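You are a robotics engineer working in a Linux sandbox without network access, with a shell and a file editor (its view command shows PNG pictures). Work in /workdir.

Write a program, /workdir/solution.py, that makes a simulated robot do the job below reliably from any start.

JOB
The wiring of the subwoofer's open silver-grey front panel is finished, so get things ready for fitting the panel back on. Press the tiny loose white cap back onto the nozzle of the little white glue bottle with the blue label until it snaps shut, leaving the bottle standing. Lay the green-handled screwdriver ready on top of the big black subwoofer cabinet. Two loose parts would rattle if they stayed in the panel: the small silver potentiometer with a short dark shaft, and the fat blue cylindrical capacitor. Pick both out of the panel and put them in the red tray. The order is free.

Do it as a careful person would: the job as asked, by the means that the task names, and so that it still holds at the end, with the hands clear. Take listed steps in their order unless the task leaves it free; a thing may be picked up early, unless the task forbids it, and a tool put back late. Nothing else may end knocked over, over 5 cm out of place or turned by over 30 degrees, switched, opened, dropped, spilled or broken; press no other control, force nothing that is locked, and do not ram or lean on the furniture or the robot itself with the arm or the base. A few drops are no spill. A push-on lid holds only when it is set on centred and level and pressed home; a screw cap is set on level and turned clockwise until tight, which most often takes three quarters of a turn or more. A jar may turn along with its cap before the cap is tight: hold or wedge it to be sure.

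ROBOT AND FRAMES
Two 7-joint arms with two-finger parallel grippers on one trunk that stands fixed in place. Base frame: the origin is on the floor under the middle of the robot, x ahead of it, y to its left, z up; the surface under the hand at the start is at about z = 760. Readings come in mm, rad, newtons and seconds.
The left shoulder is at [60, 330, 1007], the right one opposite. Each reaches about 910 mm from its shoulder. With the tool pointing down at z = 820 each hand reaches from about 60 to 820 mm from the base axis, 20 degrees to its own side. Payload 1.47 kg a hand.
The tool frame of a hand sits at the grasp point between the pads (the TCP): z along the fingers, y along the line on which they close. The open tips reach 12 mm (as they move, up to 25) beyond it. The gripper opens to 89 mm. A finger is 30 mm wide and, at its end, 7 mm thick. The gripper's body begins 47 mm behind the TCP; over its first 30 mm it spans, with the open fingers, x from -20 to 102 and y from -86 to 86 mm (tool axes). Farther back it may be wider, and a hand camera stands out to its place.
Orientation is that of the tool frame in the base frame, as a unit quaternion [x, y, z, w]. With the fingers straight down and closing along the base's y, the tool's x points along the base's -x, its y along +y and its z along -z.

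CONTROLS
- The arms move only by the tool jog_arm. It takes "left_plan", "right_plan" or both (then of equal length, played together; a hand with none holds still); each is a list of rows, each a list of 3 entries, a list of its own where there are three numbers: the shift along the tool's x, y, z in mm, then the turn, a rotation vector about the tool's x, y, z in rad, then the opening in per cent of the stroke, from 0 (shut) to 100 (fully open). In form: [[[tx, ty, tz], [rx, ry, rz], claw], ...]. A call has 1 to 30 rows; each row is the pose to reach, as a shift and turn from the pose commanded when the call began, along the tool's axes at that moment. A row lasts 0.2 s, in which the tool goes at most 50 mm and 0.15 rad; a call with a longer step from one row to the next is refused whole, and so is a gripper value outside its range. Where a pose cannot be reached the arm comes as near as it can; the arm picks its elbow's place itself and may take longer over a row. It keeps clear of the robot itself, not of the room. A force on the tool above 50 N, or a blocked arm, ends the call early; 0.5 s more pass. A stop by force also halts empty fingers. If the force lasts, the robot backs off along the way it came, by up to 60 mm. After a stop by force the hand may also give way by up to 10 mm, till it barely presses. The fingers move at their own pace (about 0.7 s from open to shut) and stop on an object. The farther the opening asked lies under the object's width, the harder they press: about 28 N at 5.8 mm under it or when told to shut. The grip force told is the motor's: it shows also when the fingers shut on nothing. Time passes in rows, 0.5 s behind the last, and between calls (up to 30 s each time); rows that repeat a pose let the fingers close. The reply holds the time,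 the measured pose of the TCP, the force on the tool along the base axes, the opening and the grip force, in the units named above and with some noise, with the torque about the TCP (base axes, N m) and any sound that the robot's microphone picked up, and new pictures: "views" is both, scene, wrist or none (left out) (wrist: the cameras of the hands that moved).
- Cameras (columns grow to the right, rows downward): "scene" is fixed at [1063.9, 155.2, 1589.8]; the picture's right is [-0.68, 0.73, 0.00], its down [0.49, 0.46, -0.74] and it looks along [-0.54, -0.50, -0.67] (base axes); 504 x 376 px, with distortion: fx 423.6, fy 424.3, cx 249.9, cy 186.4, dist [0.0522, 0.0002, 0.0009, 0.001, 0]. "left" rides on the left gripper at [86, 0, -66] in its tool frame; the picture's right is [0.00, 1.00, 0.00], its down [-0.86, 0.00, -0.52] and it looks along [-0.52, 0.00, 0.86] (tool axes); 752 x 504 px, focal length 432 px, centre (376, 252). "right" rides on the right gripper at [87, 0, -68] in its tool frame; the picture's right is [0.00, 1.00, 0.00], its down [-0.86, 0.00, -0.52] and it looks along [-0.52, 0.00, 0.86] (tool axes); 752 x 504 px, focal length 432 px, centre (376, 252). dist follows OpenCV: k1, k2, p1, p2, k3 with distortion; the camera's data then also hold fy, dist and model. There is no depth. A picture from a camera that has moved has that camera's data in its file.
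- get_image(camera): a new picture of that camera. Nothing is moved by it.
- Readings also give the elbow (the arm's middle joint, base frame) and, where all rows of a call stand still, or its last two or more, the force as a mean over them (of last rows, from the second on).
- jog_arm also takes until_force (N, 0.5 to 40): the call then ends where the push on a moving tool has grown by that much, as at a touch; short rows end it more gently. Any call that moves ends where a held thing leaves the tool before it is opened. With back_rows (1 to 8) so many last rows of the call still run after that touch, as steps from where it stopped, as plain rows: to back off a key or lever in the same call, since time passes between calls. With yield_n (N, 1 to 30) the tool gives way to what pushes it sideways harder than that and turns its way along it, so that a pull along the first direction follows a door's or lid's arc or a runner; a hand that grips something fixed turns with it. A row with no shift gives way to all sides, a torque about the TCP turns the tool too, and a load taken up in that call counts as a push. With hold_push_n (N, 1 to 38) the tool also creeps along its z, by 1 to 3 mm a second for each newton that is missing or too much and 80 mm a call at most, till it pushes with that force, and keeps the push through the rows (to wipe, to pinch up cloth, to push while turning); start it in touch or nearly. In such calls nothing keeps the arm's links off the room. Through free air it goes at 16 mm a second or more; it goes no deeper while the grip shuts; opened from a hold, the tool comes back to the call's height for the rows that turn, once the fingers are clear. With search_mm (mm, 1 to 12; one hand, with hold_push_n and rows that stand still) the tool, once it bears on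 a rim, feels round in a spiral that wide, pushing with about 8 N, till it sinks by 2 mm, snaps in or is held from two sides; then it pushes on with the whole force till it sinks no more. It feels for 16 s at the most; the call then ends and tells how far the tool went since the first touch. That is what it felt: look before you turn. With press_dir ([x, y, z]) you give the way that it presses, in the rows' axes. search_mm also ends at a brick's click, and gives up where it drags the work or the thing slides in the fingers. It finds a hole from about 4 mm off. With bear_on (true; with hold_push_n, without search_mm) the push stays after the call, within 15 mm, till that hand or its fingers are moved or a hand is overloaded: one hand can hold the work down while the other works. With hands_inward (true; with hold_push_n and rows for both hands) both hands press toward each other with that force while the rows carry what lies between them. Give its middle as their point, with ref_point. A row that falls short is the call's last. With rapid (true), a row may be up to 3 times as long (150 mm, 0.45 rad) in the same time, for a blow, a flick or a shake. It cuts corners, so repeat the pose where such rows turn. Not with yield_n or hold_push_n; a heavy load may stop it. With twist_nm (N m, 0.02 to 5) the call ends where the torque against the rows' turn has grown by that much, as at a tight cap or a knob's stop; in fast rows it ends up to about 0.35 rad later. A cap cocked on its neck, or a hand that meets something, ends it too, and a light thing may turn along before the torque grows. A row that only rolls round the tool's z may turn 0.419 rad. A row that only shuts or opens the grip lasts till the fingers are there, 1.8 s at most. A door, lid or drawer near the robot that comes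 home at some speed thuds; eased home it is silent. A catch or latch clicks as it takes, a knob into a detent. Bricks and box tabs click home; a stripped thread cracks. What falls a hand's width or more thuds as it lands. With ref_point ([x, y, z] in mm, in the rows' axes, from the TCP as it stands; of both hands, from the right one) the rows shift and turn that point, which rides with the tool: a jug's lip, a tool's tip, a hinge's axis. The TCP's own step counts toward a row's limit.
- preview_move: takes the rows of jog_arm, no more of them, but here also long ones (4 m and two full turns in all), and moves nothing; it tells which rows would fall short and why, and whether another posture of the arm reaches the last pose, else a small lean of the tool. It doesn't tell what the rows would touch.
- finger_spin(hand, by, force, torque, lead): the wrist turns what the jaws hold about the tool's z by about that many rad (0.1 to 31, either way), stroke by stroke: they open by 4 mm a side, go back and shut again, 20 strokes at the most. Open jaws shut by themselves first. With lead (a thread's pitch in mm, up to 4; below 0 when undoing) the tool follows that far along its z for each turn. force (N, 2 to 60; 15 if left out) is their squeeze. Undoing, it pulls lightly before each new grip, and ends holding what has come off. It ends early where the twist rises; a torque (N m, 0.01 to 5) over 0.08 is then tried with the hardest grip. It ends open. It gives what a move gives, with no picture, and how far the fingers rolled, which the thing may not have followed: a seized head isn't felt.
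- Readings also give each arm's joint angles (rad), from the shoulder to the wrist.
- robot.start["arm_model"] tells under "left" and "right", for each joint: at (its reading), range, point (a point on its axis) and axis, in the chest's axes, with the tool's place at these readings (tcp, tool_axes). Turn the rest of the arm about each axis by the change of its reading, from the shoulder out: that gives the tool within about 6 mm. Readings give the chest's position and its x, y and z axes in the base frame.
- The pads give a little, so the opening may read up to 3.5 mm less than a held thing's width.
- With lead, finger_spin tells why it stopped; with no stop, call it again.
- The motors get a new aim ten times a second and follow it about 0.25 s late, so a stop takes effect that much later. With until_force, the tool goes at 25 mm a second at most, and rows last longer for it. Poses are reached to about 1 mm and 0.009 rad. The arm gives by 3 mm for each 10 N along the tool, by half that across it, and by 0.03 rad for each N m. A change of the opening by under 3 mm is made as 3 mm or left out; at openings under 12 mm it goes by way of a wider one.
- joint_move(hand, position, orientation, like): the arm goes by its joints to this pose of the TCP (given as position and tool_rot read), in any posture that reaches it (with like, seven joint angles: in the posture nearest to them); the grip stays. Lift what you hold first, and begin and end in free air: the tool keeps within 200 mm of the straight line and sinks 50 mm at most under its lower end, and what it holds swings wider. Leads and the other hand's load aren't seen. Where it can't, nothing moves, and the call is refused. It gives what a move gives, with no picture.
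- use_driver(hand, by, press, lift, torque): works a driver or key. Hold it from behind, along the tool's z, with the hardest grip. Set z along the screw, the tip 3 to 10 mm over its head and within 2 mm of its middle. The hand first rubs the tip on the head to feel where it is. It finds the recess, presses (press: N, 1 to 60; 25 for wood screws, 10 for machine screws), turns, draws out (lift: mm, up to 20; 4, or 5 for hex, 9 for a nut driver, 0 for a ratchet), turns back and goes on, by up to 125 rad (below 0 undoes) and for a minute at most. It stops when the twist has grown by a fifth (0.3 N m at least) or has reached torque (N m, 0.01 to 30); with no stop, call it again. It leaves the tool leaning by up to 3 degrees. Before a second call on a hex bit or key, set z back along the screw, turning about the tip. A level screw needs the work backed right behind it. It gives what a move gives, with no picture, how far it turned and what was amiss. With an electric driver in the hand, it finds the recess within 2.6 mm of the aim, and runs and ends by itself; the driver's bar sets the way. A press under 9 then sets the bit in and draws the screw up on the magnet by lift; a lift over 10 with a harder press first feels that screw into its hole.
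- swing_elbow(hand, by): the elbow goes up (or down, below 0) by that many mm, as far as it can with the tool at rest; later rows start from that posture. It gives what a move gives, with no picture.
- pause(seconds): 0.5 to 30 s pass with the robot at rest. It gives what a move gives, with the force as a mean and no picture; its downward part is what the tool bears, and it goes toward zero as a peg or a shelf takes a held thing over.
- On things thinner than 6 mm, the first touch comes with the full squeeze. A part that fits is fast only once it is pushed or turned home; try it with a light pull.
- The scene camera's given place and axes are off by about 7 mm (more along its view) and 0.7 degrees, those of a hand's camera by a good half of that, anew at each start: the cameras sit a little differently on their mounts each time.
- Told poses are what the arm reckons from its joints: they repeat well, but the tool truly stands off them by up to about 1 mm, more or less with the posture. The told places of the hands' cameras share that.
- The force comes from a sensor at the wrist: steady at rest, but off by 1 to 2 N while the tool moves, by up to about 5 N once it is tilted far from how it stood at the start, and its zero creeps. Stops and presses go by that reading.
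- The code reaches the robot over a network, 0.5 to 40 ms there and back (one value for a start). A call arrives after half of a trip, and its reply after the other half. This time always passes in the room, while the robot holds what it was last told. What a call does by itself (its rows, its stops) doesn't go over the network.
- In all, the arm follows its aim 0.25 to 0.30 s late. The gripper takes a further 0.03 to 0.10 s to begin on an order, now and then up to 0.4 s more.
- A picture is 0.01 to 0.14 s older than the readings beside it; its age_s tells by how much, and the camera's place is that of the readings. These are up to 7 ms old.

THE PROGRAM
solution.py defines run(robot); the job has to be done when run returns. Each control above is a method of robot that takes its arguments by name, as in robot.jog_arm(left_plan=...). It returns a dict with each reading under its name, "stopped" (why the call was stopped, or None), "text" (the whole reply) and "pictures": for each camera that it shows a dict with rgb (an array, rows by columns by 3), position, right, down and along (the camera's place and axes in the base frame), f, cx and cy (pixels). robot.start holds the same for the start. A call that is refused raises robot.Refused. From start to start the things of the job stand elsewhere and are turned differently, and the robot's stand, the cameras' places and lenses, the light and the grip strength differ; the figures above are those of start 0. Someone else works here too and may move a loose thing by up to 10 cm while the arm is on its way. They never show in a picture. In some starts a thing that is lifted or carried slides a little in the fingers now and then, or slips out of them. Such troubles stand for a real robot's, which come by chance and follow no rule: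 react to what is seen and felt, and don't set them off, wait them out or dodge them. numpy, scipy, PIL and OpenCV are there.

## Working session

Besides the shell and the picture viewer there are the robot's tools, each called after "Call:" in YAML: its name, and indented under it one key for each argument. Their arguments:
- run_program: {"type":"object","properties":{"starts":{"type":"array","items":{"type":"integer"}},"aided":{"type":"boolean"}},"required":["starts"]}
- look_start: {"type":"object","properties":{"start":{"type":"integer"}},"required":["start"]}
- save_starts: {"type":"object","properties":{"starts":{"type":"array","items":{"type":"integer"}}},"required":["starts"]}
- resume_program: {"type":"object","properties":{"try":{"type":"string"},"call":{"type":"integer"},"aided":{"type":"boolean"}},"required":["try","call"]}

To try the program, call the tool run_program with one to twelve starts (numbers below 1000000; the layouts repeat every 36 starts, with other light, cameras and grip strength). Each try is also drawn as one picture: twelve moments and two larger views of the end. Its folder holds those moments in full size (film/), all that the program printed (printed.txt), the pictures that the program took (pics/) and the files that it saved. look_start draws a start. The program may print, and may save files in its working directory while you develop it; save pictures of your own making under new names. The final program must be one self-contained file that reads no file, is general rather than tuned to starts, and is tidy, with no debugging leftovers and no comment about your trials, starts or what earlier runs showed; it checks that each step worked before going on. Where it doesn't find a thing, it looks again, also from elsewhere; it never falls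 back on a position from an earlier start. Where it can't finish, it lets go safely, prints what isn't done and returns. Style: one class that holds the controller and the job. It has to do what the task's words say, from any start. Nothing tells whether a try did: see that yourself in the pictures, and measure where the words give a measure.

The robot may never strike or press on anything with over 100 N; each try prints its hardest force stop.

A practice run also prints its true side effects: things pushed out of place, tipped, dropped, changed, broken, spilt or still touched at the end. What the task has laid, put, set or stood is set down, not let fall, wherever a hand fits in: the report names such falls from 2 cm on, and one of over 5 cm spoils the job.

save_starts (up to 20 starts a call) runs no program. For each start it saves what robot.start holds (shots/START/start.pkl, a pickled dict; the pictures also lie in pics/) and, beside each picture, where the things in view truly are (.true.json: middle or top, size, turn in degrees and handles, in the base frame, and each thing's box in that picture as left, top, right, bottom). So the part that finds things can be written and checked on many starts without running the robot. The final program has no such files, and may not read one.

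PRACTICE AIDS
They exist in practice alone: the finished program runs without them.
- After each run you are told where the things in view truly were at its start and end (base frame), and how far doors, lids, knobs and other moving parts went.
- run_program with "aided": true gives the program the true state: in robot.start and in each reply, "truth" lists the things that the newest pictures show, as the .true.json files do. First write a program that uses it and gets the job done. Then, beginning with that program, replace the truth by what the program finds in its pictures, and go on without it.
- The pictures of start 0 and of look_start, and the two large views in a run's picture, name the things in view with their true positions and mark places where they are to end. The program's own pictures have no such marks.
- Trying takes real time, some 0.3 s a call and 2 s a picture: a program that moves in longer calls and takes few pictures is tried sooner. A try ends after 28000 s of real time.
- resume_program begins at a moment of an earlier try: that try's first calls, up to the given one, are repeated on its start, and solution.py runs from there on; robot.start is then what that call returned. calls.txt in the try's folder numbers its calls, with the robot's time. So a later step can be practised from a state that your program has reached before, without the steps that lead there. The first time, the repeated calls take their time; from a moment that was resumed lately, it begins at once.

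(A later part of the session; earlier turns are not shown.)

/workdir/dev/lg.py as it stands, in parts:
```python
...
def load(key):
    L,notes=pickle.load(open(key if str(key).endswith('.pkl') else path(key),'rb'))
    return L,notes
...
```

```bash
cd /workdir/dev; sed -n 560,1120p main.py
```

```text
                    box((-10, 0, 0), (6, 14), (5, 3), TAN, 0.03),
                    rest=5, mark=(TAN, 3, (-10, 0, 0)), turns=all_round, slack=2, sure=0.68, reach=6,
                    grasps=grasp(15.5, 25, 3.5, by_sides) + grasp(6.3, 16, 7, all_round, up=14, bias=10)),
                "lying": shape(
                    *np.split(box(UP, (5.5, 6.5), (2, 2), TAN, 0.05), 4),
                    pairs(can, shaft, LIGHT, 0.2), pairs(shaft[:1], shaft[2:], LIGHT, 0.6, FLAT),
                    pairs(can, shaft, RED, 0.15, NONE), pairs(can, shaft, GREEN, 0.1, NONE),
                    box((-7, 0, 3), (8, 15.5), (4, 2), LIGHT, 0.06, EDGE), fallen=True,
                    rest=6.5, mark=(TAN, 2, origin), turns=all_round, slack=2, sure=0.7, reach=0,
                    grasps=grasp(24, 34, 5, by_ends) + grasp(6.3, 16, 4.5, [0], [13], tilts=[0], bias=5))},
            "capacitor": {
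                "lying": shape(
                    *np.split(rod((-17, 0, 0), (17, 0, 0), 10.5, 8, BLUE, 0.12), 2),
                    *np.split(box(5 * UP, (41, 18), (5, 0), BLUE, 0.12), 2),
                    rest=10.5, mark=(BLUE, 9, origin), turns=half_round, slack=4, sure=0.58, reach=12,
                    grasps=grasp(21, 30, 7, by_sides, (0, -4, 4, -8)) + grasp(40, 50, 5, by_ends, bias=15)),
                "upright": shape(
                    ring(10 * UP, 7.2, 12, BLUE, -0.08), rod(-5 * UP, 10 * UP, 10.5, 4, BLUE, 0.08),
                    rest=30, mark=(BLUE, 9, origin), turns=[0], slack=2.5, sure=0.52, reach=0, fallen=True,
                    grasps=grasp(21, 32, 10, all_round))},
            "screwdriver": {"lying": shape(
                rod((-36, 0, 0), (12, 0, 0), 12.5, 8, GREEN, 0.06), rod((25, 0, 0), (29, 0, 0), 9.5, 2, GREEN, 0.06),
                box((-1, 0, 0), (86, 16), (4, 0), GREEN, 0.06), rod((52, 0, 0), (110, 0, 0), 2.8, 8, LIGHT, 0.1, EDGE),
                rest=13, mark=(GREEN, 20, (-6, 0, 0)), turns=range(0, 360, 10), slack=5, sure=0.58, reach=36,
                grasps=grasp(26, 37, 10.5, by_sides, (0, 5, -6, -13, -20)))},
            "tray": {"upright": shape(
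                *np.split(box(origin, TRAY_SIZE, (6, 12), RED, 0.08), 2),
                rest=25, mark=(RED, 35, origin), turns=half_round, slack=10, sure=0.58)},
            "cabinet": {"upright": shape(
                box(origin, CABINET_SIZE, (8, 12), LIGHT, 0.15, EDGE), ring((-130, 0, 0), 76, 16, LIGHT, 0.2, arc=75),
                box((40, 0, 0), (130, 125), (5, 5), LIGHT, 0.1, FLAT),
                rest=CABINET_TOP - TABLE, mark=(LIGHT, 28, (-95, 0, 0)), turns=range(0, 360, 6), slack=12, sure=0.6)},
        }

    def match(self, shape, views, guesses, slack):
        """How well the views show the outline at each guess (x, y, z, yaw), at most 1."""
        radius, tint, contrast, kind = shape.edges[:, 6:].T
        turn = Rotation.from_rotvec(guesses[:, 3:] * UP, degrees=True).as_matrix().mT
        points, along = guesses[:, None, :3] + shape.edges[:, :3] @ turn, shape.edges[:, 3:6] @ turn
        scores = []
        for view in views:
            outward = np.cross(points - view.at, along)
            outward /= np.linalg.norm(outward, axis=-1, keepdims=True) + 1e-9
            height, width = view.free.shape
            image, sides = self.tints(view).reshape(-1, width), []
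            for reach in (np.where(radius > 0, np.maximum(radius - slack, 0), radius - slack), abs(radius) + slack):
                pixels = np.clip(self.project(view, points + reach[:, None] * outward), 0, [width - 1, height - 1])
                pixels[..., 1] += tint * height
                sides.append(cv2.remap(image, pixels.astype(np.float32), None, cv2.INTER_LINEAR))
            rise = np.where(kind == NONE, np.maximum(*sides).clip(0), sides[0] - sides[1]) / contrast
            rise /= 1 + abs(rise)
            scores.append(np.select([kind == EDGE, kind >= FLAT], [abs(rise), 1 - 2 * abs(rise)], rise))
        parts = []
        for part in np.split(np.stack(scores, 1), shape.splits, 2):
            visible, needed = np.isfinite(part).sum((1, 2)), part.shape[2] * 0.3 * (1 + len(views))
            parts.append(np.nansum(part, (1, 2)) / np.maximum(visible, needed))
        return 0.6 * np.mean(parts, 0) + 0.4 * np.min(parts, 0)

    def guesses(self, shape, heights):
        """Places and turns of a thing that would explain the blobs of its tint."""
        tint, size, (ahead, _, above) = shape.mark
        guesses = []
        for view in self.views:
            image = self.tints(view)[tint]
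            image = np.nan_to_num(image, nan=np.nanmedian(image))
            blur = size * view.lens[0, 0] * abs(view.axes[2, 2]) / max(view.at[2] - heights[0], 50)
            blobs = cv2.GaussianBlur(image, (0, 0), blur) - cv2.GaussianBlur(image, (0, 0), 1.6 * blur)
            peaks = blobs == cv2.dilate(blobs, np.ones((5, 5)))
            rows, columns = indices = np.indices(blobs.shape)
            central = peaks & (np.hypot(columns - view.lens[0, 2], rows - view.lens[1, 2]) < 130)
            grid = ~np.any(indices % int(0.7 * blur + 1), 0)
            quotas = (peaks, 8 + 700 // size ** 2), (central, 4 + 100 // size ** 2), (grid, 25)
            pixels = np.vstack([np.argwhere(spots)[np.argsort(-blobs[spots])[:count], ::-1]
                                for spots, count in quotas])
            for z in heights:
                marks = self.at_height(view, pixels, z + above) - above * UP
                guesses += [np.insert(marks - ahead * self.heading(yaw), 3, yaw, 1) for yaw in shape.turns]
        return np.vstack(guesses)

    def shortlist(self, shape, guesses, avoid):
        """The few distinct guesses that match best, each shifted to where it fits."""
        scores = np.hstack([self.match(shape, self.views, batch, shape.slack) for batch in np.array_split(guesses, 8)])
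        scores -= sum(self.apart(guesses, spot) < 8 * shape.slack for spot in avoid)
        shifts = np.mgrid[-2:3, -2:3, :1, :1].reshape(4, -1).T * shape.slack
        guesses = (guesses[np.argsort(-scores)[:150], None] + shifts).reshape(-1, 4)
        scores = self.match(shape, self.views, guesses, shape.slack)
        for _ in range(10):
            best = guesses[scores.argmax()]
            scores -= (self.apart(guesses, best) < 3 * shape.slack) & (abs(self.wrap(guesses[:, 3] - best[3])) < 25)
            yield best

    def refine(self, shape, views, guess, level):
        """Climb from a guess to the best match near it; with level, its height is kept."""
        sight = guess[:3] - np.mean([view.at for view in views], 0)
        ways = [[1, 0, 0, 0], [0, 1, 0, 0]]
        if not level:
            ways.append(np.r_[4 * sight / np.linalg.norm(sight), 0])
        if len(shape.turns) > 1:
            ways.append([0, 0, 0, 80 / abs(shape.edges[:, :2]).max()])
        steps = ((np.indices([3] * len(ways)).reshape(len(ways), -1).T + 1) % 3 - 1) @ np.array(ways)
        for slack, step in shape.slack * np.repeat([(1, 0.8), (0.8, 0.4), (0.6, 0.2), (0.5, 0.07)], 3, 0):
            guesses = guess + step * steps
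            guess = guesses[self.match(shape, views, guesses, slack).argmax()]
        score = self.match(shape, views, guess[None], 0.8 * shape.slack)[0]
        return Record(at=guess[:3], yaw=guess[3], shape=shape, margin=score - shape.sure, level=level)

    def find(self, name, floor=TABLE, avoid=()):
        """The best match for a thing in the newest views; its margin is positive if it is sure."""
        found = []
        for shape in self.shapes[name].values():
            if shape.fallen and name not in self.touched:
                continue
            heights = floor + shape.rest + np.array([0, 11, 24] if hasattr(shape, "grasps") else [0])
            for guess in self.shortlist(shape, self.guesses(shape, heights), avoid):
                place = self.refine(shape, self.views, guess, len(heights) == 1)
                if not place.level and place.at[2] < heights[0] + 4:
                    on_floor = self.at_height(self.views[0], self.project(self.views[0], place.at), heights[0])
                    place = self.refine(shape, self.views, np.r_[on_floor, place.yaw], True)
                if shape.fallen:
                    place.margin -= max(self.apart(place.at, self.leads[name]) - 200, 0) / 1000
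                found.append(place)
        return max(found, key=lambda place: place.margin)

    def lead(self, name, avoid=()):
        """Where a thing most likely is. From afar the bottle shows best as a lone white pillar."""
        tall, view = self.cloud[self.cloud[:, 2] > NOZZLE_TOP - 46], self.views[0]
        light = self.tints(view)[LIGHT]
        white = tall[self.sample(light, self.project(view, tall)) > np.nanmedian(light)]
        white = white[white[:, 2] < NOZZLE_TOP + 12]
        if name != "bottle" or not len(white):
            return self.find(name, avoid=avoid).at
        maps = np.zeros((2, 700, 1000), np.float32)
        maps[0][self.cells(white)] = maps[1][self.cells(tall)] = 1
        pillars = cv2.GaussianBlur(maps[0], (0, 0), 4) - 4 * cv2.GaussianBlur(maps[1], (0, 0), 14)
        scores = pillars[self.cells(white)] - sum(self.apart(white, spot) < 30 for spot in avoid)
        return np.r_[white[scores.argmax(), :2], NOZZLE_TOP]

    def confirm(self, name, lead):
        """Look at a lead from close by; true if the thing is there or near."""
        distance = {"bottle": 175, "tray": 340, "cabinet": 340}.get(name, 260)
        on_cabinet = name != "cabinet" and self.within(lead, self.places["cabinet"], CABINET_SIZE)
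        floor = CABINET_TOP if on_cabinet else TABLE
        lead = np.r_[lead[:2], floor + min(shape.rest for shape in self.shapes[name].values())]
        for _ in range(2):
            if not self.inspect(lead, distance):
                break
            place = self.find(name, floor)
            if place.margin > 0 and self.apart(place.at, lead) < distance / 6:
                self.places[name], self.leads[name] = place, place.at
                return True
            if place.margin < -0.12 or self.apart(place.at, lead) < 12:
                break
            lead = place.at
        return False

    def locate(self, name):
        """Find a thing afresh: where it was last seen, else from ever farther around."""
        lead, rejected = self.leads[name], []
        middle = lead if name in self.places else self.work_area
        middle = np.r_[middle[:2], CABINET_TOP - 80 if name == "cabinet" else TABLE + 20]
        spots = [middle + radius * self.heading(self.arm_bearing(middle) + turn)
                 for radius, turns in ((0, [0]), (150, (90, 270, 0, 180)), (380, (90, 270, 45, 315))) for turn in turns]
        while not self.confirm(name, lead):
            rejected.append(lead)
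            if not spots:
                raise LookupError(f"the {name} was not found")
            self.inspect(spots.pop(0), WIDE_VIEW)
            lead = self.lead(name, rejected[-3:])
        return self.places[name]

    def still_there(self, name, tolerance):
        """Measure a thing again in the picture just taken; false if it is no longer at its place."""
        known, view = self.places[name], self.view()
        place = self.refine(known.shape, [view], np.r_[known.at, known.yaw], True)
        if place.margin < -tolerance or self.apart(place.at, known.at) > 3 + known.shape.slack:
            return False
        if not known.level:
            place = self.refine(known.shape, self.views + [view] * 2, np.r_[known.at, known.yaw], False)
        self.places[name] = place
        return True

    def survey(self):
        """Choose the hand from the first pictures, then get to know the bench with its camera."""
        self.views = [self.view(camera) for camera in self.readings["pictures"]]
        first = {name: self.find(name) for name in ("cabinet", "capacitor", "screwdriver", "tray")}
        self.leads = {name: place.at for name, place in first.items()}
        self.work_area = np.average(list(self.leads.values()), 0,
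                                    [np.clip(place.margin + 0.15, 0.01, 0.1) for place in first.values()])
        self.use_hand("left" if self.work_area[1] > 50 else "right")
        cabinet = self.locate("cabinet")
        self.work_area = cabinet.at - CABINET_SIZE[0] * self.heading(cabinet.yaw)
        self.use_hand("left" if self.work_area[1] > 0 else "right")
        self.inspect(np.r_[self.work_area[:2], TABLE + 20], WIDE_VIEW + 60)
        for name in ("bottle", "cap", "screwdriver", "capacitor", "potentiometer"):
            self.leads[name] = self.lead(name)

    # ---------------------------------------------------------------- handling

    def plan_grasp(self, name, deliveries):
        """The grasp and its pose that are freest and easiest, counting the best delivery they allow."""
        place, choices, costs = self.places[name], [], []
        maps = self.obstacles(place)
        for grasp in place.shape.grasps:
            middle = place.at + grasp.up * UP
            for tilt in grasp.tilts:
                lean, across = np.radians(tilt), max(-10, -0.6 * tilt)
                below = (grasp.depth - (14 + across) * np.sin(lean)) / np.cos(lean)
                grip = np.array([across, 0, self.fingertip(grasp.width) - below])
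                poses = np.array([self.pose_for(middle + grasp.shift * self.heading(yaw), grip, yaw, tilt)
                                  for yaw in np.add(grasp.turns, place.yaw)])
                crowding = np.maximum(*(self.crowding(poses, width, maps) for width in (grasp.gap, grasp.width)))
                strain = self.strain(np.array([poses, self.shifted(poses, 100 * UP)])).max(0)
                grip = (place.at - poses[0, :3]) @ self.axes(poses[0])
                onward = deliveries(Record(name=name, grip=grip, tilt=tilt, gap=grasp.gap))[1].min()
                repeats = sum((self.apart(poses, missed) < 20) & (abs(self.wrap(poses[:, 3] - missed[3])) < 20)
                              for missed in self.missed)
                choices += [(grasp, pose) for pose in poses]
                costs.append(crowding + strain + onward + grasp.bias + tilt / 15 + 15 * repeats)
        return self.cheapest(choices, np.hstack(costs))

    def pick(self, name, deliveries):
        """Take hold of a thing that has just been located, and lift it a little."""
        before, (grasp, pose) = self.places[name], self.plan_grasp(name, deliveries)
        self.travel(self.shifted(pose, 45 * UP), max(grasp.gap, 25), views="wrist")
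        if not self.still_there(name, 0.25):
            raise RuntimeError(f"the {name} is no longer where it was seen")
        place = self.places[name]
        pose, self.opening = self.shifted(pose, place.at - before.at), grasp.gap
        self.touched.add(name)
        self.move(self.shifted(pose, 32 * UP), 10)
        if self.move(pose, 2.5, until_force=4):
            if self.pose()[2] > pose[2] + 6:
                self.missed.append(pose)
                raise RuntimeError(f"the fingers met something beside the {name}")
            self.move(self.shifted(self.pose(), 1.5 * UP))
        self.set_opening(0)
        grip = Rotation.from_quat(self.reading("tool_rot")).inv().apply(place.at - self.pose()[:3])
        self.held = Record(name=name, grip=grip * [1, 0, 1], tilt=pose[4], gap=grasp.gap, origin=self.pose())
        if abs(self.reading("width") - grasp.width) > 0.25 * grasp.width:
            self.missed.append(pose)
            self.release()
            raise RuntimeError(f"the fingers did not close on the {name}")
        self.move(self.shifted(self.pose(), 40 * UP), 8)
        self.check_grip()

    def check_grip(self):
        if self.held and self.reading("width") < 2.5:
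            name, self.leads[self.held.name], self.held = self.held.name, self.in_room(self.held.grip), None
            raise RuntimeError(f"the {name} slipped out of the fingers")

    def delivery(self, deliveries):
        return self.cheapest(*deliveries(self.held))

    def load(self):
        """The upward force on the hand."""
        return self.reading("wrist_force")[2]

    def nudge(self, spot, rise):
        """Move up or down a little while in touch, staying over the spot."""
        now = self.pose()
        return self.move(self.shifted(now, np.r_[(spot - now)[:2] / 2, rise]))

    def unload(self, free):
        """Ease the hand up until it hardly presses, so that it stays put when it opens."""
        spot = self.pose()
        for _ in range(12):
            if self.load() - free < 3:
                break
            self.nudge(spot, min((self.load() - free) / 3, 4))

    def release(self):
        gap, self.held = self.held.gap, None
        self.set_opening(max(gap, self.reading("width") + 7))
        self.rise_to(self.pose()[2] + 40, 8)

    def set_down(self, pose):
        """Lower the held thing until it touches, at about this pose, and let it go."""
        free = self.load()
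        touched = self.move(self.shifted(pose, -14 * UP), 1.6, until_force=2.5)
        self.check_grip()
        if not touched:
            raise RuntimeError(f"nothing was felt under the {self.held.name}")
        self.unload(free)
        self.leads[self.held.name] = self.in_room(self.held.grip)
        self.release()

    def let_go(self):
        """Set a held thing down where it was taken from, else right below, and lift the hand clear."""
        if self.held:
            with suppress(RuntimeError, self.robot.Refused):
                self.travel(self.shifted(self.held.origin, 35 * UP))
        if self.held:
            with suppress(RuntimeError, self.robot.Refused):
                self.set_down(self.shifted(self.pose(), (TABLE - self.pose()[2]) * UP))
        self.rise_to(NOZZLE_TOP + 50, 15)

    # ---------------------------------------------------------------- the cap

    def home_poses(self, held):
        """Poses that set the cap down where it first stood, with room to take it again.

        A cap held at the edge of upright fingers is set down leaning, which tips it over by a quarter.
        """
        tips_over, turns = held.tilt < 5 and held.grip[0] < -5, np.arange(-120, 121, 15)
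        holds = (held.grip, 65 if tips_over else held.tilt), ((-10, 0, 21), 0)
        poses = np.array([[self.pose_for(self.cap_home, grip, yaw, tilt)
                           for yaw in self.arm_bearing(self.cap_home) + turns] for grip, tilt in holds])
        cost = self.strain(poses) + self.crowding(poses, held.gap, self.obstacles(self.places["cap"]))
        return poses[0], cost.sum(0) + abs(turns) / 90 + 60 * (not tips_over)

    def stand_cap(self):
        """Find the cap and, if it has fallen over, keep tipping it the same way until it stands."""
        cap = self.locate("cap")
        if self.cap_home is None:
            self.cap_home = cap.at
        ahead = self.arm_bearing(cap.at)
        for _ in range(6):
            if not cap.shape.fallen:
                return
            cap.yaw += 180 * (abs(self.wrap(cap.yaw - ahead)) > 90)
            self.pick("cap", self.home_poses)
            pose = self.delivery(self.home_poses)
            self.travel(self.shifted(pose, 25 * UP))
            self.set_down(pose)
            cap, ahead = self.locate("cap"), pose[3]
        raise RuntimeError("the cap could not be stood up")

    def nozzle_poses(self, held):
        """Poses that put the held point on the nozzle's tip, and what each costs."""
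        nozzle, turns = self.places["bottle"].at, np.arange(-120, 121, 15)
        poses = np.array([self.pose_for(nozzle, held.grip, yaw, held.tilt) for yaw in self.arm_bearing(nozzle) + turns])
        crowding = self.crowding(self.shifted(poses, 12 * UP), 20, self.obstacles())
        return poses, self.strain(poses) + crowding + abs(turns) / 90

    def bring_to_nozzle(self):
        """Carry the cap to the bottle; gives the pose that puts the cap's middle on the nozzle's tip."""
        for tolerance in (0.08, 0.25, 0.25):
            pose = self.delivery(self.nozzle_poses)
            self.travel(self.shifted(pose, 28 * UP - pose[4] * self.heading(pose[3])), views="wrist")
            if self.still_there("bottle", tolerance):
                return self.pose_for(self.places["bottle"].at, self.held.grip, *pose[3:])
            self.locate("bottle")
        raise RuntimeError("the nozzle could not be made out")

    def slip_over_nozzle(self, pose):
        """Touch down lightly where the nozzle most likely is, until the cap sinks past its rim.

        On the nozzle the cap sinks 8 mm deeper than on its rim. That also tells the two apart
        when the cap has slid down in the fingers.
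        """
        offsets = np.mgrid[-14:15, -14:15, :1].reshape(3, -1).T / 2
        gaps, odds = self.apart(offsets[:, None], offsets), 1 / (3 + (offsets ** 2).sum(1)) ** 2
        heights, deep = np.full(len(offsets), np.inf), 0.5
        self.move(self.shifted(pose, 22 * UP))
        for _ in range(24):
            aim = (np.exp(-gaps ** 2 / 2) @ odds).argmax()
            self.move(self.shifted(pose, offsets[aim] + 16 * UP), 5)
            touched = self.move(self.shifted(pose, offsets[aim] - 6 * UP), 1, until_force=2)
            self.check_grip()
            heights[aim] = height = self.pose()[2] - pose[2] if touched else np.inf
            if height < deep:
                return
            self.rise_to(pose[2] + 16, 5)
            on_rim = touched and height > 5.5
            odds *= (1 - 0.9 * np.exp(-gaps[aim] ** 2 / 3)) * np.where((gaps[aim] < 6) == on_rim, 1, 0.2)
            if on_rim and height > heights.min() + 7:
                odds, deep = np.exp(-gaps[heights.argmin()] ** 2), height - 6.5
        raise RuntimeError("the cap did not slide over the nozzle")

    def press_home(self, free, limit):
        """Press straight down in small steps until the snap is heard, then ease off."""
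        spot = self.pose()
        for _ in range(30):
            self.snapped |= "snap" in str(self.readings["heard"])
            if self.snapped or self.load() - free > limit or self.pose()[2] < spot[2] - 4:
                break
            self.nudge(spot, -2)
        if not self.snapped and self.load() - free < 3:
            raise RuntimeError("the push went past the nozzle")
        self.unload(free)

    def press_with_fingertips(self):
        """Press on top of a cap that sits on the nozzle but has not snapped."""
        options = [self.nozzle_poses(Record(grip=(across, 0, self.fingertip(0)), tilt=tilt))
                   for across, tilt in ((0, 0), (-14, 20), (-14, 40))]
        pose = self.cheapest(*map(np.concatenate, zip(*options)))
        self.travel(self.shifted(pose, 16 * UP), 0)
        free = self.load()
        if self.move(pose, 1, until_force=2):
            self.press_home(free, 38)
        self.move(self.shifted(pose, 45 * UP), 8)

    def cap_bottle(self):
        capped = self.shapes["bottle"]["capped"]
        if self.locate("bottle").shape is not capped:
            self.snapped = False
            self.stand_cap()
            self.pick("cap", self.nozzle_poses)
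            pose = self.bring_to_nozzle()
            free = self.load()
            self.slip_over_nozzle(pose)
            self.press_home(free, 22)
            self.release()
            if self.locate("bottle").shape is not capped:
                raise RuntimeError("the cap did not stay on the nozzle")
        if not self.snapped:
            self.press_with_fingertips()
            if not self.snapped or self.locate("bottle").shape is not capped:
                raise RuntimeError("the cap did not snap shut")

    # ---------------------------------------------------------------- the screwdriver

    def cabinet_poses(self, held):
        """Poses that lay the screwdriver on the flat part of the top, behind the dome."""
        cabinet, turns = self.places["cabinet"], np.arange(-180, 180, 10)
        poses, bias = [], []
        for behind in (42, 30, 15):
            middle = cabinet.at + behind * self.heading(cabinet.yaw) + 13 * UP
            poses += [self.pose_for(middle - 42 * self.heading(yaw), held.grip, yaw, held.tilt)
                      for yaw in cabinet.yaw + turns]
            bias.extend(3 * self.heading(turns)[:, 1] ** 2 + (42 - behind) / 6)
        return np.array(poses), self.strain(np.array(poses)) + bias

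    def screwdriver_is_laid(self):
        place = self.locate("screwdriver")
        middle = place.at + 42 * self.heading(place.yaw)
        return middle[2] > CABINET_TOP and self.within(middle, self.places["cabinet"], CABINET_SIZE - 60)

    def lay_screwdriver(self):
        if self.screwdriver_is_laid():
            return
        self.pick("screwdriver", self.cabinet_poses)
        pose = self.delivery(self.cabinet_poses)
        self.rise_to(pose[2] + 42)
        self.check_grip()
        self.travel(self.shifted(pose, 42 * UP))
        self.set_down(pose)
        if not self.screwdriver_is_laid():
            raise RuntimeError("the screwdriver did not stay on the cabinet")

    # ---------------------------------------------------------------- the loose parts

    def tray_poses(self, held):
        """Poses that set a part in either half of the tray, the half without the other part first."""
        tray, poses, bias = self.places["tray"], [], []
        others = [place.at for name, place in self.places.items() if name not in (held.name, "tray")]
        for side in (-24, 24):
            spot = np.r_[(tray.at + side * self.heading(tray.yaw))[:2], TABLE + 3 + self.places[held.name].shape.rest]
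            poses += [self.pose_for(spot, held.grip, tray.yaw + turn, held.tilt) for turn in (0, 90, 180, 270)]
            bias += [sum(3 * max(40 - self.apart(spot, other), 0) for other in others)] * 4
        poses = np.array(poses)
        return poses, self.strain(poses) + self.crowding(poses, held.gap, self.obstacles()) + bias

    def is_in_tray(self, name):
        place = self.locate(name)
        if self.apart(place.at, self.places["tray"].at) > TRAY_SIZE[0]:
            return False
        tray = self.places["tray"] if self.still_there("tray", 0.03) else self.locate("tray")
        return place.at[2] - place.shape.rest < tray.at[2] and self.within(place.at, tray, TRAY_SIZE - 8)

    def put_in_tray(self, name):
        if "tray" not in self.places:
            self.locate("tray")
        if self.is_in_tray(name):
            return
        self.pick(name, self.tray_poses)
        self.travel(self.viewpoints(self.places["tray"].at, 280)[0], views="wrist")
        if not self.still_there("tray", 0.03):
            self.locate("tray")
            for other in {"capacitor", "potentiometer"} - {name}:
                self.places[other] = self.find(other)
        pose = self.delivery(self.tray_poses)
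        self.travel(self.shifted(pose, 32 * UP))
        self.set_down(pose)
        if not self.is_in_tray(name):
            raise RuntimeError(f"the {name} did not end up in the tray")

    # ---------------------------------------------------------------- the job

    def attempt(self, label, step):
        """Try a step a few times, letting go safely after each failure; true if it worked."""
        for _ in range(4):
            try:
                step()
                return True
            except (RuntimeError, LookupError, self.robot.Refused) as trouble:
                print(f"{label}: {trouble}")
                self.let_go()
                if isinstance(trouble, LookupError):
                    break
        return False

    def work(self):
        steps = {
            "cap on the glue bottle": self.cap_bottle,
            "screwdriver on the cabinet": self.lay_screwdriver,
            "potentiometer in the tray": partial(self.put_in_tray, "potentiometer"),
            "capacitor in the tray": partial(self.put_in_tray, "capacitor"),
        }
        if self.attempt("looking over the bench", self.survey):
            for _ in range(2):
                steps = {label: step for label, step in steps.items() if not self.attempt(label, step)}
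        for label in steps:
            print("Not done:", label)


def run(robot):
    Workbench(robot).work()
```

```bash
cd /workdir/dev; cat src/x_roll.py; cat lg.py ana.py; python ana.py 20; ls /workdir; ls /workdir/tries 2>/dev/null | tail
```

```text
class Bench(Bench):
    def work(self):
        self.attempt('survey',self.survey); self.locate('bottle'); self.stand_cap()
        up=self.shapes['cap']['upright']; g=up.grasps; up.grasps=self.shapes['cap']['inverted'].grasps
        self.pick('cap',self.home_poses); up.grasps=g; pose=self.delivery(self.home_poses)
        self.travel(self.shifted(pose,25*UP)); self.set_down(pose)
        print('done',self.attempt('cap',self.cap_bottle))
    def locate(self,name):
        if name=='cap' and 'cap' in self.touched:
            ok=self.confirm(name,self.leads[name]); t=self.robot.T['glue cap']; print(self.robot.n,t['centre'],t['tilt'],self.notes[-1][-1],'%.2f'%self.notes[-1][-2])
            if not ok: raise LookupError('lost')
            return self.places[name]
        return super().locate(name)
import pickle,glob,sys,numpy as np,cv2
np.set_printoptions(suppress=True,precision=1,linewidth=200)
def path(key):
    return sorted(glob.glob('/workdir/runs/%s/log.pkl'%(('%03d_start%s'%(int(key.split(':')[0]),key.split(':')[1])) if ':' in str(key) else '*_start%s'%key)))[-1]
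def load(key):
    L,notes=pickle.load(open(key if str(key).endswith('.pkl') else path(key),'rb'))
    return L,notes
def dec(r):
    r=dict(r); r['pictures']={c:{**p,'rgb':cv2.imdecode(p['rgb'],1)} for c,p in r['pictures'].items()}; return r
def hand(L):
    for e in L[::-1]:
        for k in e['args']:
            if k.endswith('_plan'): return k[:-5]
    return 'right'
def tr(r,name):
    for t in r.get('truth') or []:
        if name in t['name'] and 'centre' in t and 'size' in t: return t
if __name__=='__main__':
    L,_=load(sys.argv[1]); h=hand(L); a,b=(int(sys.argv[2]),int(sys.argv[3])) if len(sys.argv)>3 else (0,999)
    for e in L[a:b+1]:
        r=e['reply']; t=tr(r,sys.argv[4]) if len(sys.argv)>4 else None
        st=[s for s in e['stack'] if s not in('follow','move','attempt','<lambda>')]
        print(e['n'],'%.0f'%r['time'],'/'.join(s[:14] for s in st[-2:]),np.array(r[h+'_position']),np.array(r.get(h+'_mean force',r[h+'_wrist_force'])),r[h+'_width'],(r['stopped'] or '')[:40],r.get('heard') or '','P' if r['pictures'] else '',(np.array(t['centre']),t['yaw'],t['tilt']) if t else '')
from lg import *
from scipy.spatial.transform import Rotation as Rot
N={'cap':'glue cap','bot':'glue bottle','sd':'green screwdriver','pot':'potentiometer','C':'blue capacitor','tray':'scrap tray','spool':'red solder spool','panel':'front panel','bp':'black test probe','rp':'red test probe'}
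H={'cap':'cap_bottle','sd':'lay_screwdriver','pot':'put_in_tray:potentiometer','C':'put_in_tray:capacitor'}
def ana(f):
    L,_=load(f); h=hand(L); out=[]; last={}; inh={}
    touches=0; Fm=0
    for i,e in enumerate(L):
        r=e['reply']
        if h+'_position' not in r: continue
        F=np.array(r[h+'_wrist_force']); w=r[h+'_width']
        if np.linalg.norm(F)>Fm: Fm=np.linalg.norm(F); Fi=i
        if r.get('heard'): out.append('%s@%d(%.0fN)'%(r['heard'],i,F[2]))
        if r['stopped']:
            if 'as was asked' not in r['stopped']: out.append('STOP@%d %s'%(i,r['stopped'][-50:]))
            elif any('pick' in s for s in e['stack']): out.append('picktouch@%d'%i)
            elif 'cap_bottle' in e['stack']: touches+=1
        for k,n in N.items():
            t=tr(r,n)
            held=k in H and H[k] in e['stack'] and r[h+'_gripper_force']>10 and w>3
            if not held: inh.pop(k,None)
            if held: last.pop(k,None)
            if not t: continue
            c=np.array(t['centre'])
            if held:
                g=np.r_[Rot.from_quat(r[h+'_tool_rot']).inv().apply(c-r[h+'_position']),t['tilt']]
                if k in inh and (np.linalg.norm((g-inh[k])[:3])>2 or abs(g[3]-inh[k][3])>3): out.append('%s slid@%d %s'%(k,i,g-inh[k])); inh[k]=g
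                inh.setdefault(k,g)
            else:
                if k in last and np.linalg.norm(c-last[k])>2.5: out.append('%s moved@%d %s'%(k,i,c-last[k])); last[k]=c
                last.setdefault(k,c)
    ok=[np.linalg.norm(last['cap']-last['bot']-[0,0,47])<1.8 and last['cap'][2]<858.5 if 'cap' in last else 0,'sd' in last and last['sd'][2]>1000]+[k in last and np.linalg.norm(last[k]-last['tray'])<45 for k in('C','pot')] if last else []
    print(f.split('/')[-2],h[0],''.join('+' if o else '-' for o in ok),'touch',touches,'F%.0f@%d'%(Fm,Fi),'; '.join(out))
for run in sys.argv[1:]:
    for f in sorted(glob.glob('/workdir/runs/%03d_*/log.pkl'%int(run)),key=lambda f:int(f.split('start')[1].split('/')[0])): ana(f)
020_start0 r ---- touch 1 F1@3 cap moved@36 [ 0.  0. 41.]; cap moved@37 [ 0.  0. 82.]; cap moved@38 [1. 1. 4.]; cap moved@39 [  -1.    0. -102.]; cap moved@40 [  0.   0. -24.]; cap slid@59 [ 0.7 -1.   0.1 65. ]
020_start1 l ---- touch 0 F1@4 cap moved@24 [ 0.  0. 41.]; cap moved@25 [ 0.  0. 82.]; cap moved@27 [-3.  1. -1.]; cap moved@28 [-3.  1. -3.]
__pycache__
dev
pics
runs
shots
solution.py
start0Traceback (most recent call last):
  File "/workdir/dev/ana.py", line 35, in <module>
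    for f in sorted(glob.glob('/workdir/runs/%03d_*/log.pkl'%int(run)),key=lambda f:int(f.split('start')[1].split('/')[0])): ana(f)
                                                                                                                             ~~~^^^
  File "/workdir/dev/ana.py", line 32, in ana
    ok=[np.linalg.norm(last['cap']-last['bot']-[0,0,47])<1.8 and last['cap'][2]<858.5 if 'cap' in last else 0,'sd' in last and last['sd'][2]>1000]+[k in last and np.linalg.norm(last[k]-last['tray'])<45 for k in('C','pot')] if last else []
                                                                                                                                                                                         ~~~~^^^^^^^^
KeyError: 'tray'
```

```bash
cd /workdir/dev; cat ../runs/020_start5/printed.txt; python lg.py 20:5 28 150 'glue cap' | cut -c1-200
```

```text
42 [310.0, -470.0, 765.0] 90 lying 0.08
cap: the fingers did not close on the cap
59 [332.0, -475.0, 765.0] 89 lying 0.07
cap: the fingers met something beside the cap
72 [332.0, -475.0, 765.0] 89 lying 0.07
cap: the fingers met something beside the cap
85 [332.0, -475.0, 765.0] 89 lying 0.07
103 [308.0, -475.0, 766.0] 0 upright 0.13
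done True
28 75 travel [ 306.6 -484.2  809.3] [ 0.1  0.3 -0.2] 9.6    (array([ 310., -470.,  791.]), -105.0, 65)
29 79 set_down [ 306.3 -484.8  785.6] [-0.1  0.5  0.5] 9.6 stopped in row 18 (right hand): the forc   (array([ 310., -470.,  767.]), -105.0, 65)
30 81 release/set_opening [ 306.3 -484.8  785.6] [-0.   0.5  0.1] 16.8    (array([ 310., -470.,  765.]), -14.0, 90)
31 82 release/rise_to [ 306.5 -484.5  825.5] [ 0.   0.5 -0.3] 16.8    (array([ 310., -470.,  765.]), -14.0, 90)
32 86 untwist/rise_to [ 305.6 -483.3 1140.4] [ 0.   0.5 -0.4] 16.8    (array([ 310., -470.,  765.]), -14.0, 90)
33 88 face/swing_to [ 451.  -482.9 1159.6] [-0.3  0.  -0.1] 16.8    
34 91 inspect/travel [ 395.7 -499.5  934.2] [-0.3  0.5 -0.1] 88.4    (array([ 310., -470.,  765.]), -14.0, 90)
35 92 inspect/travel [ 396.4 -497.9  933.1] [-0.1  0.4  0. ] 88.4   P (array([ 310., -470.,  765.]), -14.0, 90)
36 94 confirm:bottle/inspect [ 371.9 -495.7  933. ] [-0.2  0.3 -0.1] 88.4   P (array([ 310., -470.,  765.]), -14.0, 90)
37 96 confirm:bottle/inspect [ 393.1 -522.2  933.1] [-0.1  0.2  0. ] 88.4   P (array([ 310., -470.,  765.]), -14.0, 90)
38 103 inspect/travel [ 329.  -436.6  922.9] [-0.4 -0.1 -0.2] 88.4    (array([ 310., -470.,  765.]), -14.0, 90)
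39 105 inspect/travel [ 329.  -436.6  921.9] [-0.2  0.1 -0.3] 88.4   P (array([ 310., -470.,  765.]), -14.0, 90)
40 106 confirm:cap/inspect [ 363.7 -427.7  921.8] [-0.1  0.2 -0.2] 88.4   P (array([ 310., -470.,  765.]), -14.0, 90)
41 108 confirm:cap/inspect [ 319.2 -402.   923. ] [-0.5  0.2 -0.2] 88.4   P (array([ 310., -470.,  765.]), -14.0, 90)
42 112 pick:cap/travel [ 307.3 -479.2  910.3] [-0.1  0.5 -0.3] 24.4    (array([ 310., -470.,  765.]), -14.0, 90)
43 114 pick:cap/travel [ 307.6 -478.7  831.6] [-0.2  0.2 -0.4] 24.4   P (array([ 310., -470.,  765.]), -14.0, 90)
44 116 stand_cap/pick:cap [ 307.3 -478.1  818.7] [-0.3  0.3 -0.1] 16.5    (array([ 310., -470.,  765.]), -14.0, 90)
45 119 stand_cap/pick:cap [ 307.8 -477.2  788.7] [-0.6  0.4  0.6] 16.5 stopped in row 14 (right hand): the forc   (array([ 310., -470.,  765.]), -14.0, 90)
46 121 stand_cap/pick:cap [ 307.7 -477.3  790.2] [-0.3  0.3  0.1] 16.5    (array([ 310., -470.,  765.]), -14.0, 90)
47 122 pick:cap/set_opening [ 310.1 -477.7  794. ] [-0.8  1.3  4.9] 0.0 stopped in row 4 (right hand): the force   (array([ 332., -475.,  765.]), -13.0, 89)
48 124 release/set_opening [ 310.1 -477.7  794. ] [-0.2  0.4 -0.3] 16.8    (array([ 332., -475.,  765.]), -13.0, 89)
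49 126 release/rise_to [ 310.6 -477.8  833.8] [-0.2  0.3 -0.3] 16.8    (array([ 332., -475.,  765.]), -13.0, 89)
50 128 let_go/rise_to [ 310.2 -477.4  911.5] [-0.3  0.3 -0.2] 16.8    (array([ 332., -475.,  765.]), -13.0, 89)
51 133 inspect/travel [ 396.7 -497.6  932.5] [ 0.   0.4 -0.1] 88.8    (array([ 332., -475.,  765.]), -13.0, 89)
52 134 inspect/travel [ 396.  -498.6  933.7] [-0.   0.4 -0.2] 88.8   P (array([ 332., -475.,  765.]), -13.0, 89)
53 136 confirm:bottle/inspect [ 372.4 -494.5  932.7] [-0.2  0.4 -0.1] 88.8   P (array([ 332., -475.,  765.]), -13.0, 89)
54 138 confirm:bottle/inspect [ 394.2 -522.5  933.4] [-0.1  0.1 -0.2] 88.8   P (array([ 332., -475.,  765.]), -13.0, 89)
55 145 inspect/travel [ 328.9 -436.   923. ] [-0.3 -0.1 -0.3] 88.8    (array([ 332., -475.,  765.]), -13.0, 89)
56 147 inspect/travel [ 329.7 -436.6  922.1] [-0.3  0.1 -0.4] 88.8   P (array([ 332., -475.,  765.]), -13.0, 89)
57 148 confirm:cap/inspect [ 363.7 -426.3  921.3] [-0.  -0.  -0.4] 88.8   P (array([ 332., -475.,  765.]), -13.0, 89)
58 150 confirm:cap/inspect [ 319.7 -401.2  922.1] [-0.6  0.1 -0.3] 88.8   P (array([ 332., -475.,  765.]), -13.0, 89)
59 155 pick:cap/travel [ 330.2 -484.5  910.6] [-0.4  0.2 -0.2] 24.8    (array([ 332., -475.,  765.]), -13.0, 89)
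60 157 pick:cap/travel [ 331.1 -483.7  832.1] [-0.1  0.3 -0.5] 24.8   P (array([ 332., -475.,  765.]), -13.0, 89)
61 158 stand_cap/pick:cap [ 329.9 -482.3  818.2] [-0.2  0.3 -0.3] 16.8    (array([ 332., -475.,  765.]), -13.0, 89)
62 161 stand_cap/pick:cap [ 330.8 -482.6  801.2] [-0.1  0.3 -0.3] 16.8 stopped in row 9 (right hand): the force   (array([ 332., -475.,  765.]), -13.0, 89)
63 163 let_go/rise_to [ 330.2 -482.8  911. ] [-0.3  0.3 -0.5] 16.8    (array([ 332., -475.,  765.]), -13.0, 89)
64 168 inspect/travel [ 396.8 -499.2  932.7] [-0.3  0.5 -0.1] 88.8    (array([ 332., -475.,  765.]), -13.0, 89)
65 169 inspect/travel [ 395.8 -497.6  933.8] [-0.1  0.4 -0.3] 88.8   P (array([ 332., -475.,  765.]), -13.0, 89)
66 171 confirm:bottle/inspect [ 372.9 -495.7  932.7] [-0.3  0.4 -0.1] 88.8   P (array([ 332., -475.,  765.]), -13.0, 89)
67 173 confirm:bottle/inspect [ 393.  -522.3  934. ] [ 0.1  0.3 -0. ] 88.8   P (array([ 332., -475.,  765.]), -13.0, 89)
68 180 inspect/travel [ 350.7 -440.5  921.5] [-0.6  0.  -0.2] 88.8    (array([ 332., -475.,  765.]), -13.0, 89)
69 182 inspect/travel [ 350.7 -440.3  922.2] [-0.4 -0.  -0.1] 88.8   P (array([ 332., -475.,  765.]), -13.0, 89)
70 183 confirm:cap/inspect [ 385.1 -429.7  922.2] [-0.1 -0.  -0.1] 88.8   P (array([ 332., -475.,  765.]), -13.0, 89)
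71 185 confirm:cap/inspect [ 340.2 -406.7  921.7] [-0.3  0.1 -0.1] 88.8   P (array([ 332., -475.,  765.]), -13.0, 89)
72 190 pick:cap/travel [ 330.4 -484.6  912.4] [-0.3  0.4 -0.2] 24.8    (array([ 332., -475.,  765.]), -13.0, 89)
73 192 pick:cap/travel [ 330.1 -484.6  831.4] [-0.1  0.1 -0.3] 24.8   P (array([ 332., -475.,  765.]), -13.0, 89)
74 194 stand_cap/pick:cap [ 331.3 -483.3  818.3] [-0.2  0.1 -0.1] 16.8    (array([ 332., -475.,  765.]), -13.0, 89)
75 196 stand_cap/pick:cap [ 332.1 -483.6  801.3] [-0.6  0.2  0.5] 16.8 stopped in row 9 (right hand): the force   (array([ 332., -475.,  765.]), -13.0, 89)
76 198 let_go/rise_to [ 331.2 -483.4  911.2] [-0.2  0.3 -0.3] 16.8    (array([ 332., -475.,  765.]), -13.0, 89)
77 203 inspect/travel [ 396.1 -498.2  933.3] [-0.2  0.4 -0.2] 88.4    (array([ 332., -475.,  765.]), -13.0, 89)
78 205 inspect/travel [ 395.9 -498.1  933.3] [-0.2  0.4 -0.3] 88.4   P (array([ 332., -475.,  765.]), -13.0, 89)
79 206 confirm:bottle/inspect [ 372.8 -494.7  933.6] [-0.3  0.5 -0.2] 88.4   P (array([ 332., -475.,  765.]), -13.0, 89)
80 208 confirm:bottle/inspect [ 393.8 -523.1  932.9] [-0.1  0.2 -0.3] 88.4   P (array([ 332., -475.,  765.]), -13.0, 89)
81 216 inspect/travel [ 349.8 -440.4  922.1] [-0.4 -0.1 -0.2] 88.4    (array([ 332., -475.,  765.]), -13.0, 89)
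82 217 inspect/travel [ 350.6 -441.1  922.3] [-0.4  0.1 -0.4] 88.4   P (array([ 332., -475.,  765.]), -13.0, 89)
83 219 confirm:cap/inspect [ 385.2 -431.4  921.5] [-0.2  0.2 -0.4] 88.4   P (array([ 332., -475.,  765.]), -13.0, 89)
84 221 confirm:cap/inspect [ 340.2 -405.3  922.4] [-0.6  0.1 -0.3] 88.4   P (array([ 332., -475.,  765.]), -13.0, 89)
85 225 pick:cap/travel [ 330.3 -485.1  911.3] [-0.2  0.2 -0.1] 24.4    (array([ 332., -475.,  765.]), -13.0, 89)
86 227 pick:cap/travel [ 330.2 -483.9  831.6] [-0.2  0.  -0.4] 24.4   P (array([ 332., -475.,  765.]), -13.0, 89)
87 229 stand_cap/pick:cap [ 331.  -482.2  817.7] [-0.4  0.3 -0.1] 16.5    (array([ 332., -475.,  765.]), -13.0, 89)
88 233 stand_cap/pick:cap [ 330.4 -482.4  787. ] [-0.2  0.3 -0.1] 16.5    (array([ 332., -475.,  765.]), -13.0, 89)
89 234 pick:cap/set_opening [ 330.4 -482.4  787. ] [-0.2  0.4 -0.1] 9.6    (array([ 332., -475.,  765.]), -12.0, 89)
90 237 stand_cap/pick:cap [ 330.1 -482.3  826.4] [-0.4  0.4 -0.1] 9.6    (array([ 332., -475.,  804.]), -12.0, 89)
91 238 stand_cap/travel [ 330.1 -482.2  911.9] [-0.5  0.1 -0.2] 9.6    (array([ 331., -475.,  890.]), -12.0, 89)
92 245 stand_cap/travel [ 301.8 -484.2  910.4] [0.3 0.3 0.3] 9.6    (array([ 310., -470.,  894.]), 152.0, 24)
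93 248 stand_cap/travel [ 301.7 -484.3  809.7] [ 0.1  0.5 -0.1] 9.6    (array([ 310., -470.,  793.]), 152.0, 24)
94 252 stand_cap/set_down [ 301.8 -484.3  784.1] [-0.1  0.3  0.5] 9.6 stopped in row 19 (right hand): the forc   (array([ 310., -470.,  768.]), 152.0, 24)
95 254 release/set_opening [ 301.8 -484.3  784.1] [-0.1  0.3  0.4] 16.8    (array([ 308., -475.,  766.]), 150.0, 0)
96 255 release/rise_to [ 301.4 -484.2  824.3] [-0.2  0.2 -0.1] 16.8    (array([ 308., -475.,  766.]), 150.0, 0)
97 259 untwist/rise_to [ 303.4 -484.6 1140.5] [0.  0.3 0. ] 16.8    (array([ 308., -475.,  766.]), 150.0, 0)
98 261 face/swing_to [ 425.8 -535.9 1159.8] [-0.4  0.1  0.1] 16.8    (array([ 308., -475.,  766.]), 150.0, 0)
99 264 inspect/travel [ 327.4 -438.3  921.9] [-0.3 -0.4  0.1] 88.4    (array([ 308., -475.,  766.]), 150.0, 0)
100 266 inspect/travel [ 329.4 -437.1  922.1] [-0.3 -0.2 -0.2] 88.4   P (array([ 308., -475.,  766.]), 150.0, 0)
101 267 confirm:cap/inspect [ 363.4 -426.9  922. ] [-0.3 -0.1 -0.2] 88.4   P (array([ 308., -475.,  766.]), 150.0, 0)
102 269 confirm:cap/inspect [ 318.4 -401.5  922.4] [-0.5  0.  -0.1] 88.4   P (array([ 308., -475.,  766.]), 150.0, 0)
103 278 pick:cap/travel [ 308.7 -472.8  910.7] [-0.5  0.1  0.1] 24.4    (array([ 308., -475.,  766.]), 150.0, 0)
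104 280 pick:cap/travel [ 308.5 -472.8  835.1] [-0.2  0.1 -0.1] 24.4   P (array([ 308., -475.,  766.]), 150.0, 0)
105 282 cap_bottle/pick:cap [ 308.4 -471.9  821.6] [-0.1  0.1  0.1] 15.5    (array([ 308., -475.,  766.]), 150.0, 0)
106 286 cap_bottle/pick:cap [ 308.9 -472.4  790. ] [-0.3  0.3  0.1] 15.5    (array([ 308., -475.,  766.]), 150.0, 0)
107 287 pick:cap/set_opening [ 308.9 -472.4  790. ] [-0.3  0.3  0.1] 9.6    (array([ 308., -475.,  767.]), 150.0, 0)
108 290 cap_bottle/pick:cap [ 309.2 -472.5  829.8] [-0.3  0.4 -0. ] 9.6    (array([ 308., -475.,  806.]), 150.0, 0)
109 291 bring_to_nozzl/travel [ 308.9 -472.6  911.5] [-0.3  0.1 -0.2] 9.6    (array([ 308., -475.,  888.]), 150.0, 0)
110 296 bring_to_nozzl/travel [ 424.6 -456.7  911.6] [-0.5  0.1  0.1] 9.6    (array([ 424., -454.,  888.]), 9.0, 0)
111 297 bring_to_nozzl/travel [ 424.4 -456.8  912.6] [-0.5  0.1  0.1] 9.6   P (array([ 424., -454.,  889.]), 9.0, 0)
112 299 cap_bottle/slip_over_nozz [ 426.1 -476.4  906.3] [-0.2 -0.2  0. ] 9.6    (array([ 426., -474.,  882.]), 9.0, 0)
113 300 cap_bottle/slip_over_nozz [ 427.4 -475.9  900.3] [-0.4  0.3  0.1] 9.6    (array([ 427., -473.,  877.]), 9.0, 0)
114 305 cap_bottle/slip_over_nozz [ 427.5 -477.   883.2] [-0.4  0.2  0.2] 9.6 stopped in row 20 (right hand): the forc   (array([ 427., -474.,  859.]), 9.0, 0)
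115 306 press_home/nudge [ 428.  -476.5  883. ] [-0.7  0.4  3.5] 9.6    (array([ 428., -474.,  859.]), 9.0, 0)
116 308 press_home/nudge [ 428.4 -476.6  882.9] [-0.8  0.9  6.9] 9.6    (array([ 428., -474.,  859.]), 9.0, 1)
117 309 press_home/nudge [ 428.5 -476.4  882.8] [-1.3  0.7 10. ] 9.6    (array([ 428., -474.,  859.]), 9.0, 1)
118 310 press_home/nudge [ 429.  -476.8  881.9] [-1.3  1.2 12.2] 9.6  snap  (array([ 429., -474.,  858.]), 9.0, 1)
119 312 unload/nudge [ 427.8 -476.6  881.8] [-0.2  1.3  5.2] 9.6    (array([ 428., -474.,  858.]), 9.0, 0)
120 313 unload/nudge [ 426.8 -477.1  882. ] [0.1 0.6 2.6] 9.6    (array([ 427., -474.,  858.]), 9.0, 0)
121 315 release/set_opening [ 426.6 -477.9  881. ] [-0.4  0.3  0.3] 16.8    (array([ 426., -474.,  858.]), 9.0, 0)
122 316 release/rise_to [ 427.2 -477.4  920.9] [-0.3  0.1 -0.1] 16.8    (array([ 426., -474.,  858.]), 9.0, 0)
123 321 inspect/travel [ 396.3 -497.7  933.4] [0.  0.5 0.3] 88.8    (array([ 426., -474.,  858.]), 9.0, 0)
124 322 inspect/travel [ 396.5 -498.9  933.2] [-0.1  0.3  0.1] 88.8   P (array([ 426., -474.,  858.]), 9.0, 0)
125 324 confirm:bottle/inspect [ 372.4 -494.7  933.5] [-0.5  0.3  0.2] 88.8   P (array([ 426., -474.,  858.]), 9.0, 0)
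126 326 confirm:bottle/inspect [ 393.4 -522.9  932.8] [0.  0.4 0.1] 88.8   P (array([ 426., -474.,  858.]), 9.0, 0)
```

```bash
cd /workdir/dev; cat ../runs/020_start1/printed.txt; python - <<'E'
from lg import *
L,_=load('20:1')
for e in L[22:]:
    r=e['reply']; print(e['n'],e['stack'][-3:],r['left_position'],r['left_tool_rot'],r['left_joint angles']); print('    ',[l for l in r['text'].split('\n') if not l.startswith(('left_','right_','time','chest'))])
E
```

```text
Traceback (most recent call last):
  File "solution.py", line 1117, in run
    try: w.work()
         ~~~~~~^^
  File "solution.py", line 1088, in work
    self.travel(self.shifted(pose,25*UP)); self.set_down(pose)
                                           ~~~~~~~~~~~~~^^^^^^
  File "solution.py", line 838, in set_down
    touched = self.move(self.shifted(pose, -14 * UP), 1.6, until_force=2.5)
  File "solution.py", line 250, in move
    return self.follow(np.vstack([self.path(self.pose(), pose, step)] + [pose] * rest), **options)
           ~~~~~~~~~~~^^^^^^^^^^^^^^^^^^^^^^^^^^^^^^^^^^^^^^^^^^^^^^^^^^^^^^^^^^^^^^^^^^^^^^^^^^^^
  File "solution.py", line 241, in follow
    self.take(self.robot.jog_arm(**{f"{self.hand}_plan": rows}, **options))
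              ~~~~~~~~~~~~~~~~~~^^^^^^^^^^^^^^^^^^^^^^^^^^^^^^^^^^^^^^^^^^
  File "solution.py", line 1113, in f
    r=getattr(s.r,name)(**k); s.note(name,k,r); return r
Refused: row 1 steps farther than a row can; nothing moved
22 ['pick:cap', 'move', 'follow'] [688.6, 37.7, 787.9] [0.499, 0.866, 0.001, 0.0] [0.565, 1.026, -0.241, 1.018, 0.227, 1.122, 2.433]
     ["left joints allow a turn about the tool's z of: [5.934, -0.698]"]
23 ['pick:cap', 'set_opening'] [688.6, 37.7, 788.0] [0.499, 0.866, 0.001, 0.0] [0.565, 1.026, -0.241, 1.018, 0.227, 1.122, 2.433]
     ["left joints allow a turn about the tool's z of: [5.934, -0.698]"]
24 ['pick:cap', 'move', 'follow'] [688.3, 37.6, 828.1] [0.499, 0.866, 0.001, 0.0] [0.565, 0.976, -0.248, 0.99, 0.22, 1.199, 2.44]
     ["left joints allow a turn about the tool's z of: [5.934, -0.698]"]
25 ['travel', 'move', 'follow'] [688.4, 38.4, 910.8] [0.499, 0.866, -0.004, 0.001] [0.541, 0.941, -0.251, 0.812, 0.211, 1.407, 2.452]
     ["left joints allow a turn about the tool's z of: [5.76, -0.698]"]
26 ['travel', 'move', 'follow'] [687.6, 37.2, 911.2] [0.535, 0.844, 0.019, -0.029] [0.492, 1.176, -0.215, 0.363, 0.152, 1.663, 2.424]
     ['left hand out of reach, approached as far as the arm can: row 2 (row 2: the arm is stretched; short by 2.0 mm and 0.105 rad)', "left joints allow a turn about the tool's z of: [5.585, -0.698]"]
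27 ['travel', 'move', 'follow'] [686.6, 37.3, 909.6] [0.535, 0.844, 0.022, -0.032] [0.496, 1.182, -0.22, 0.358, 0.148, 1.667, 2.426]
     ['left hand out of reach, approached as far as the arm can: row 1 (row 1: the arm is stretched; short by 7.0 mm and 0.105 rad)', "left joints allow a turn about the tool's z of: [5.585, -0.698]"]
28 ['set_down', 'move', 'follow'] [684.5, 38.8, 907.4] [0.543, 0.839, 0.025, -0.038] [0.49, 1.208, -0.209, 0.314, 0.136, 1.695, 2.414]
     ['left hand out of reach, approached as far as the arm can: row 3 (row 3: the arm is stretched; short by 3.0 mm and 0.035 rad)', "left joints allow a turn about the tool's z of: [5.585, -0.698]"]
```

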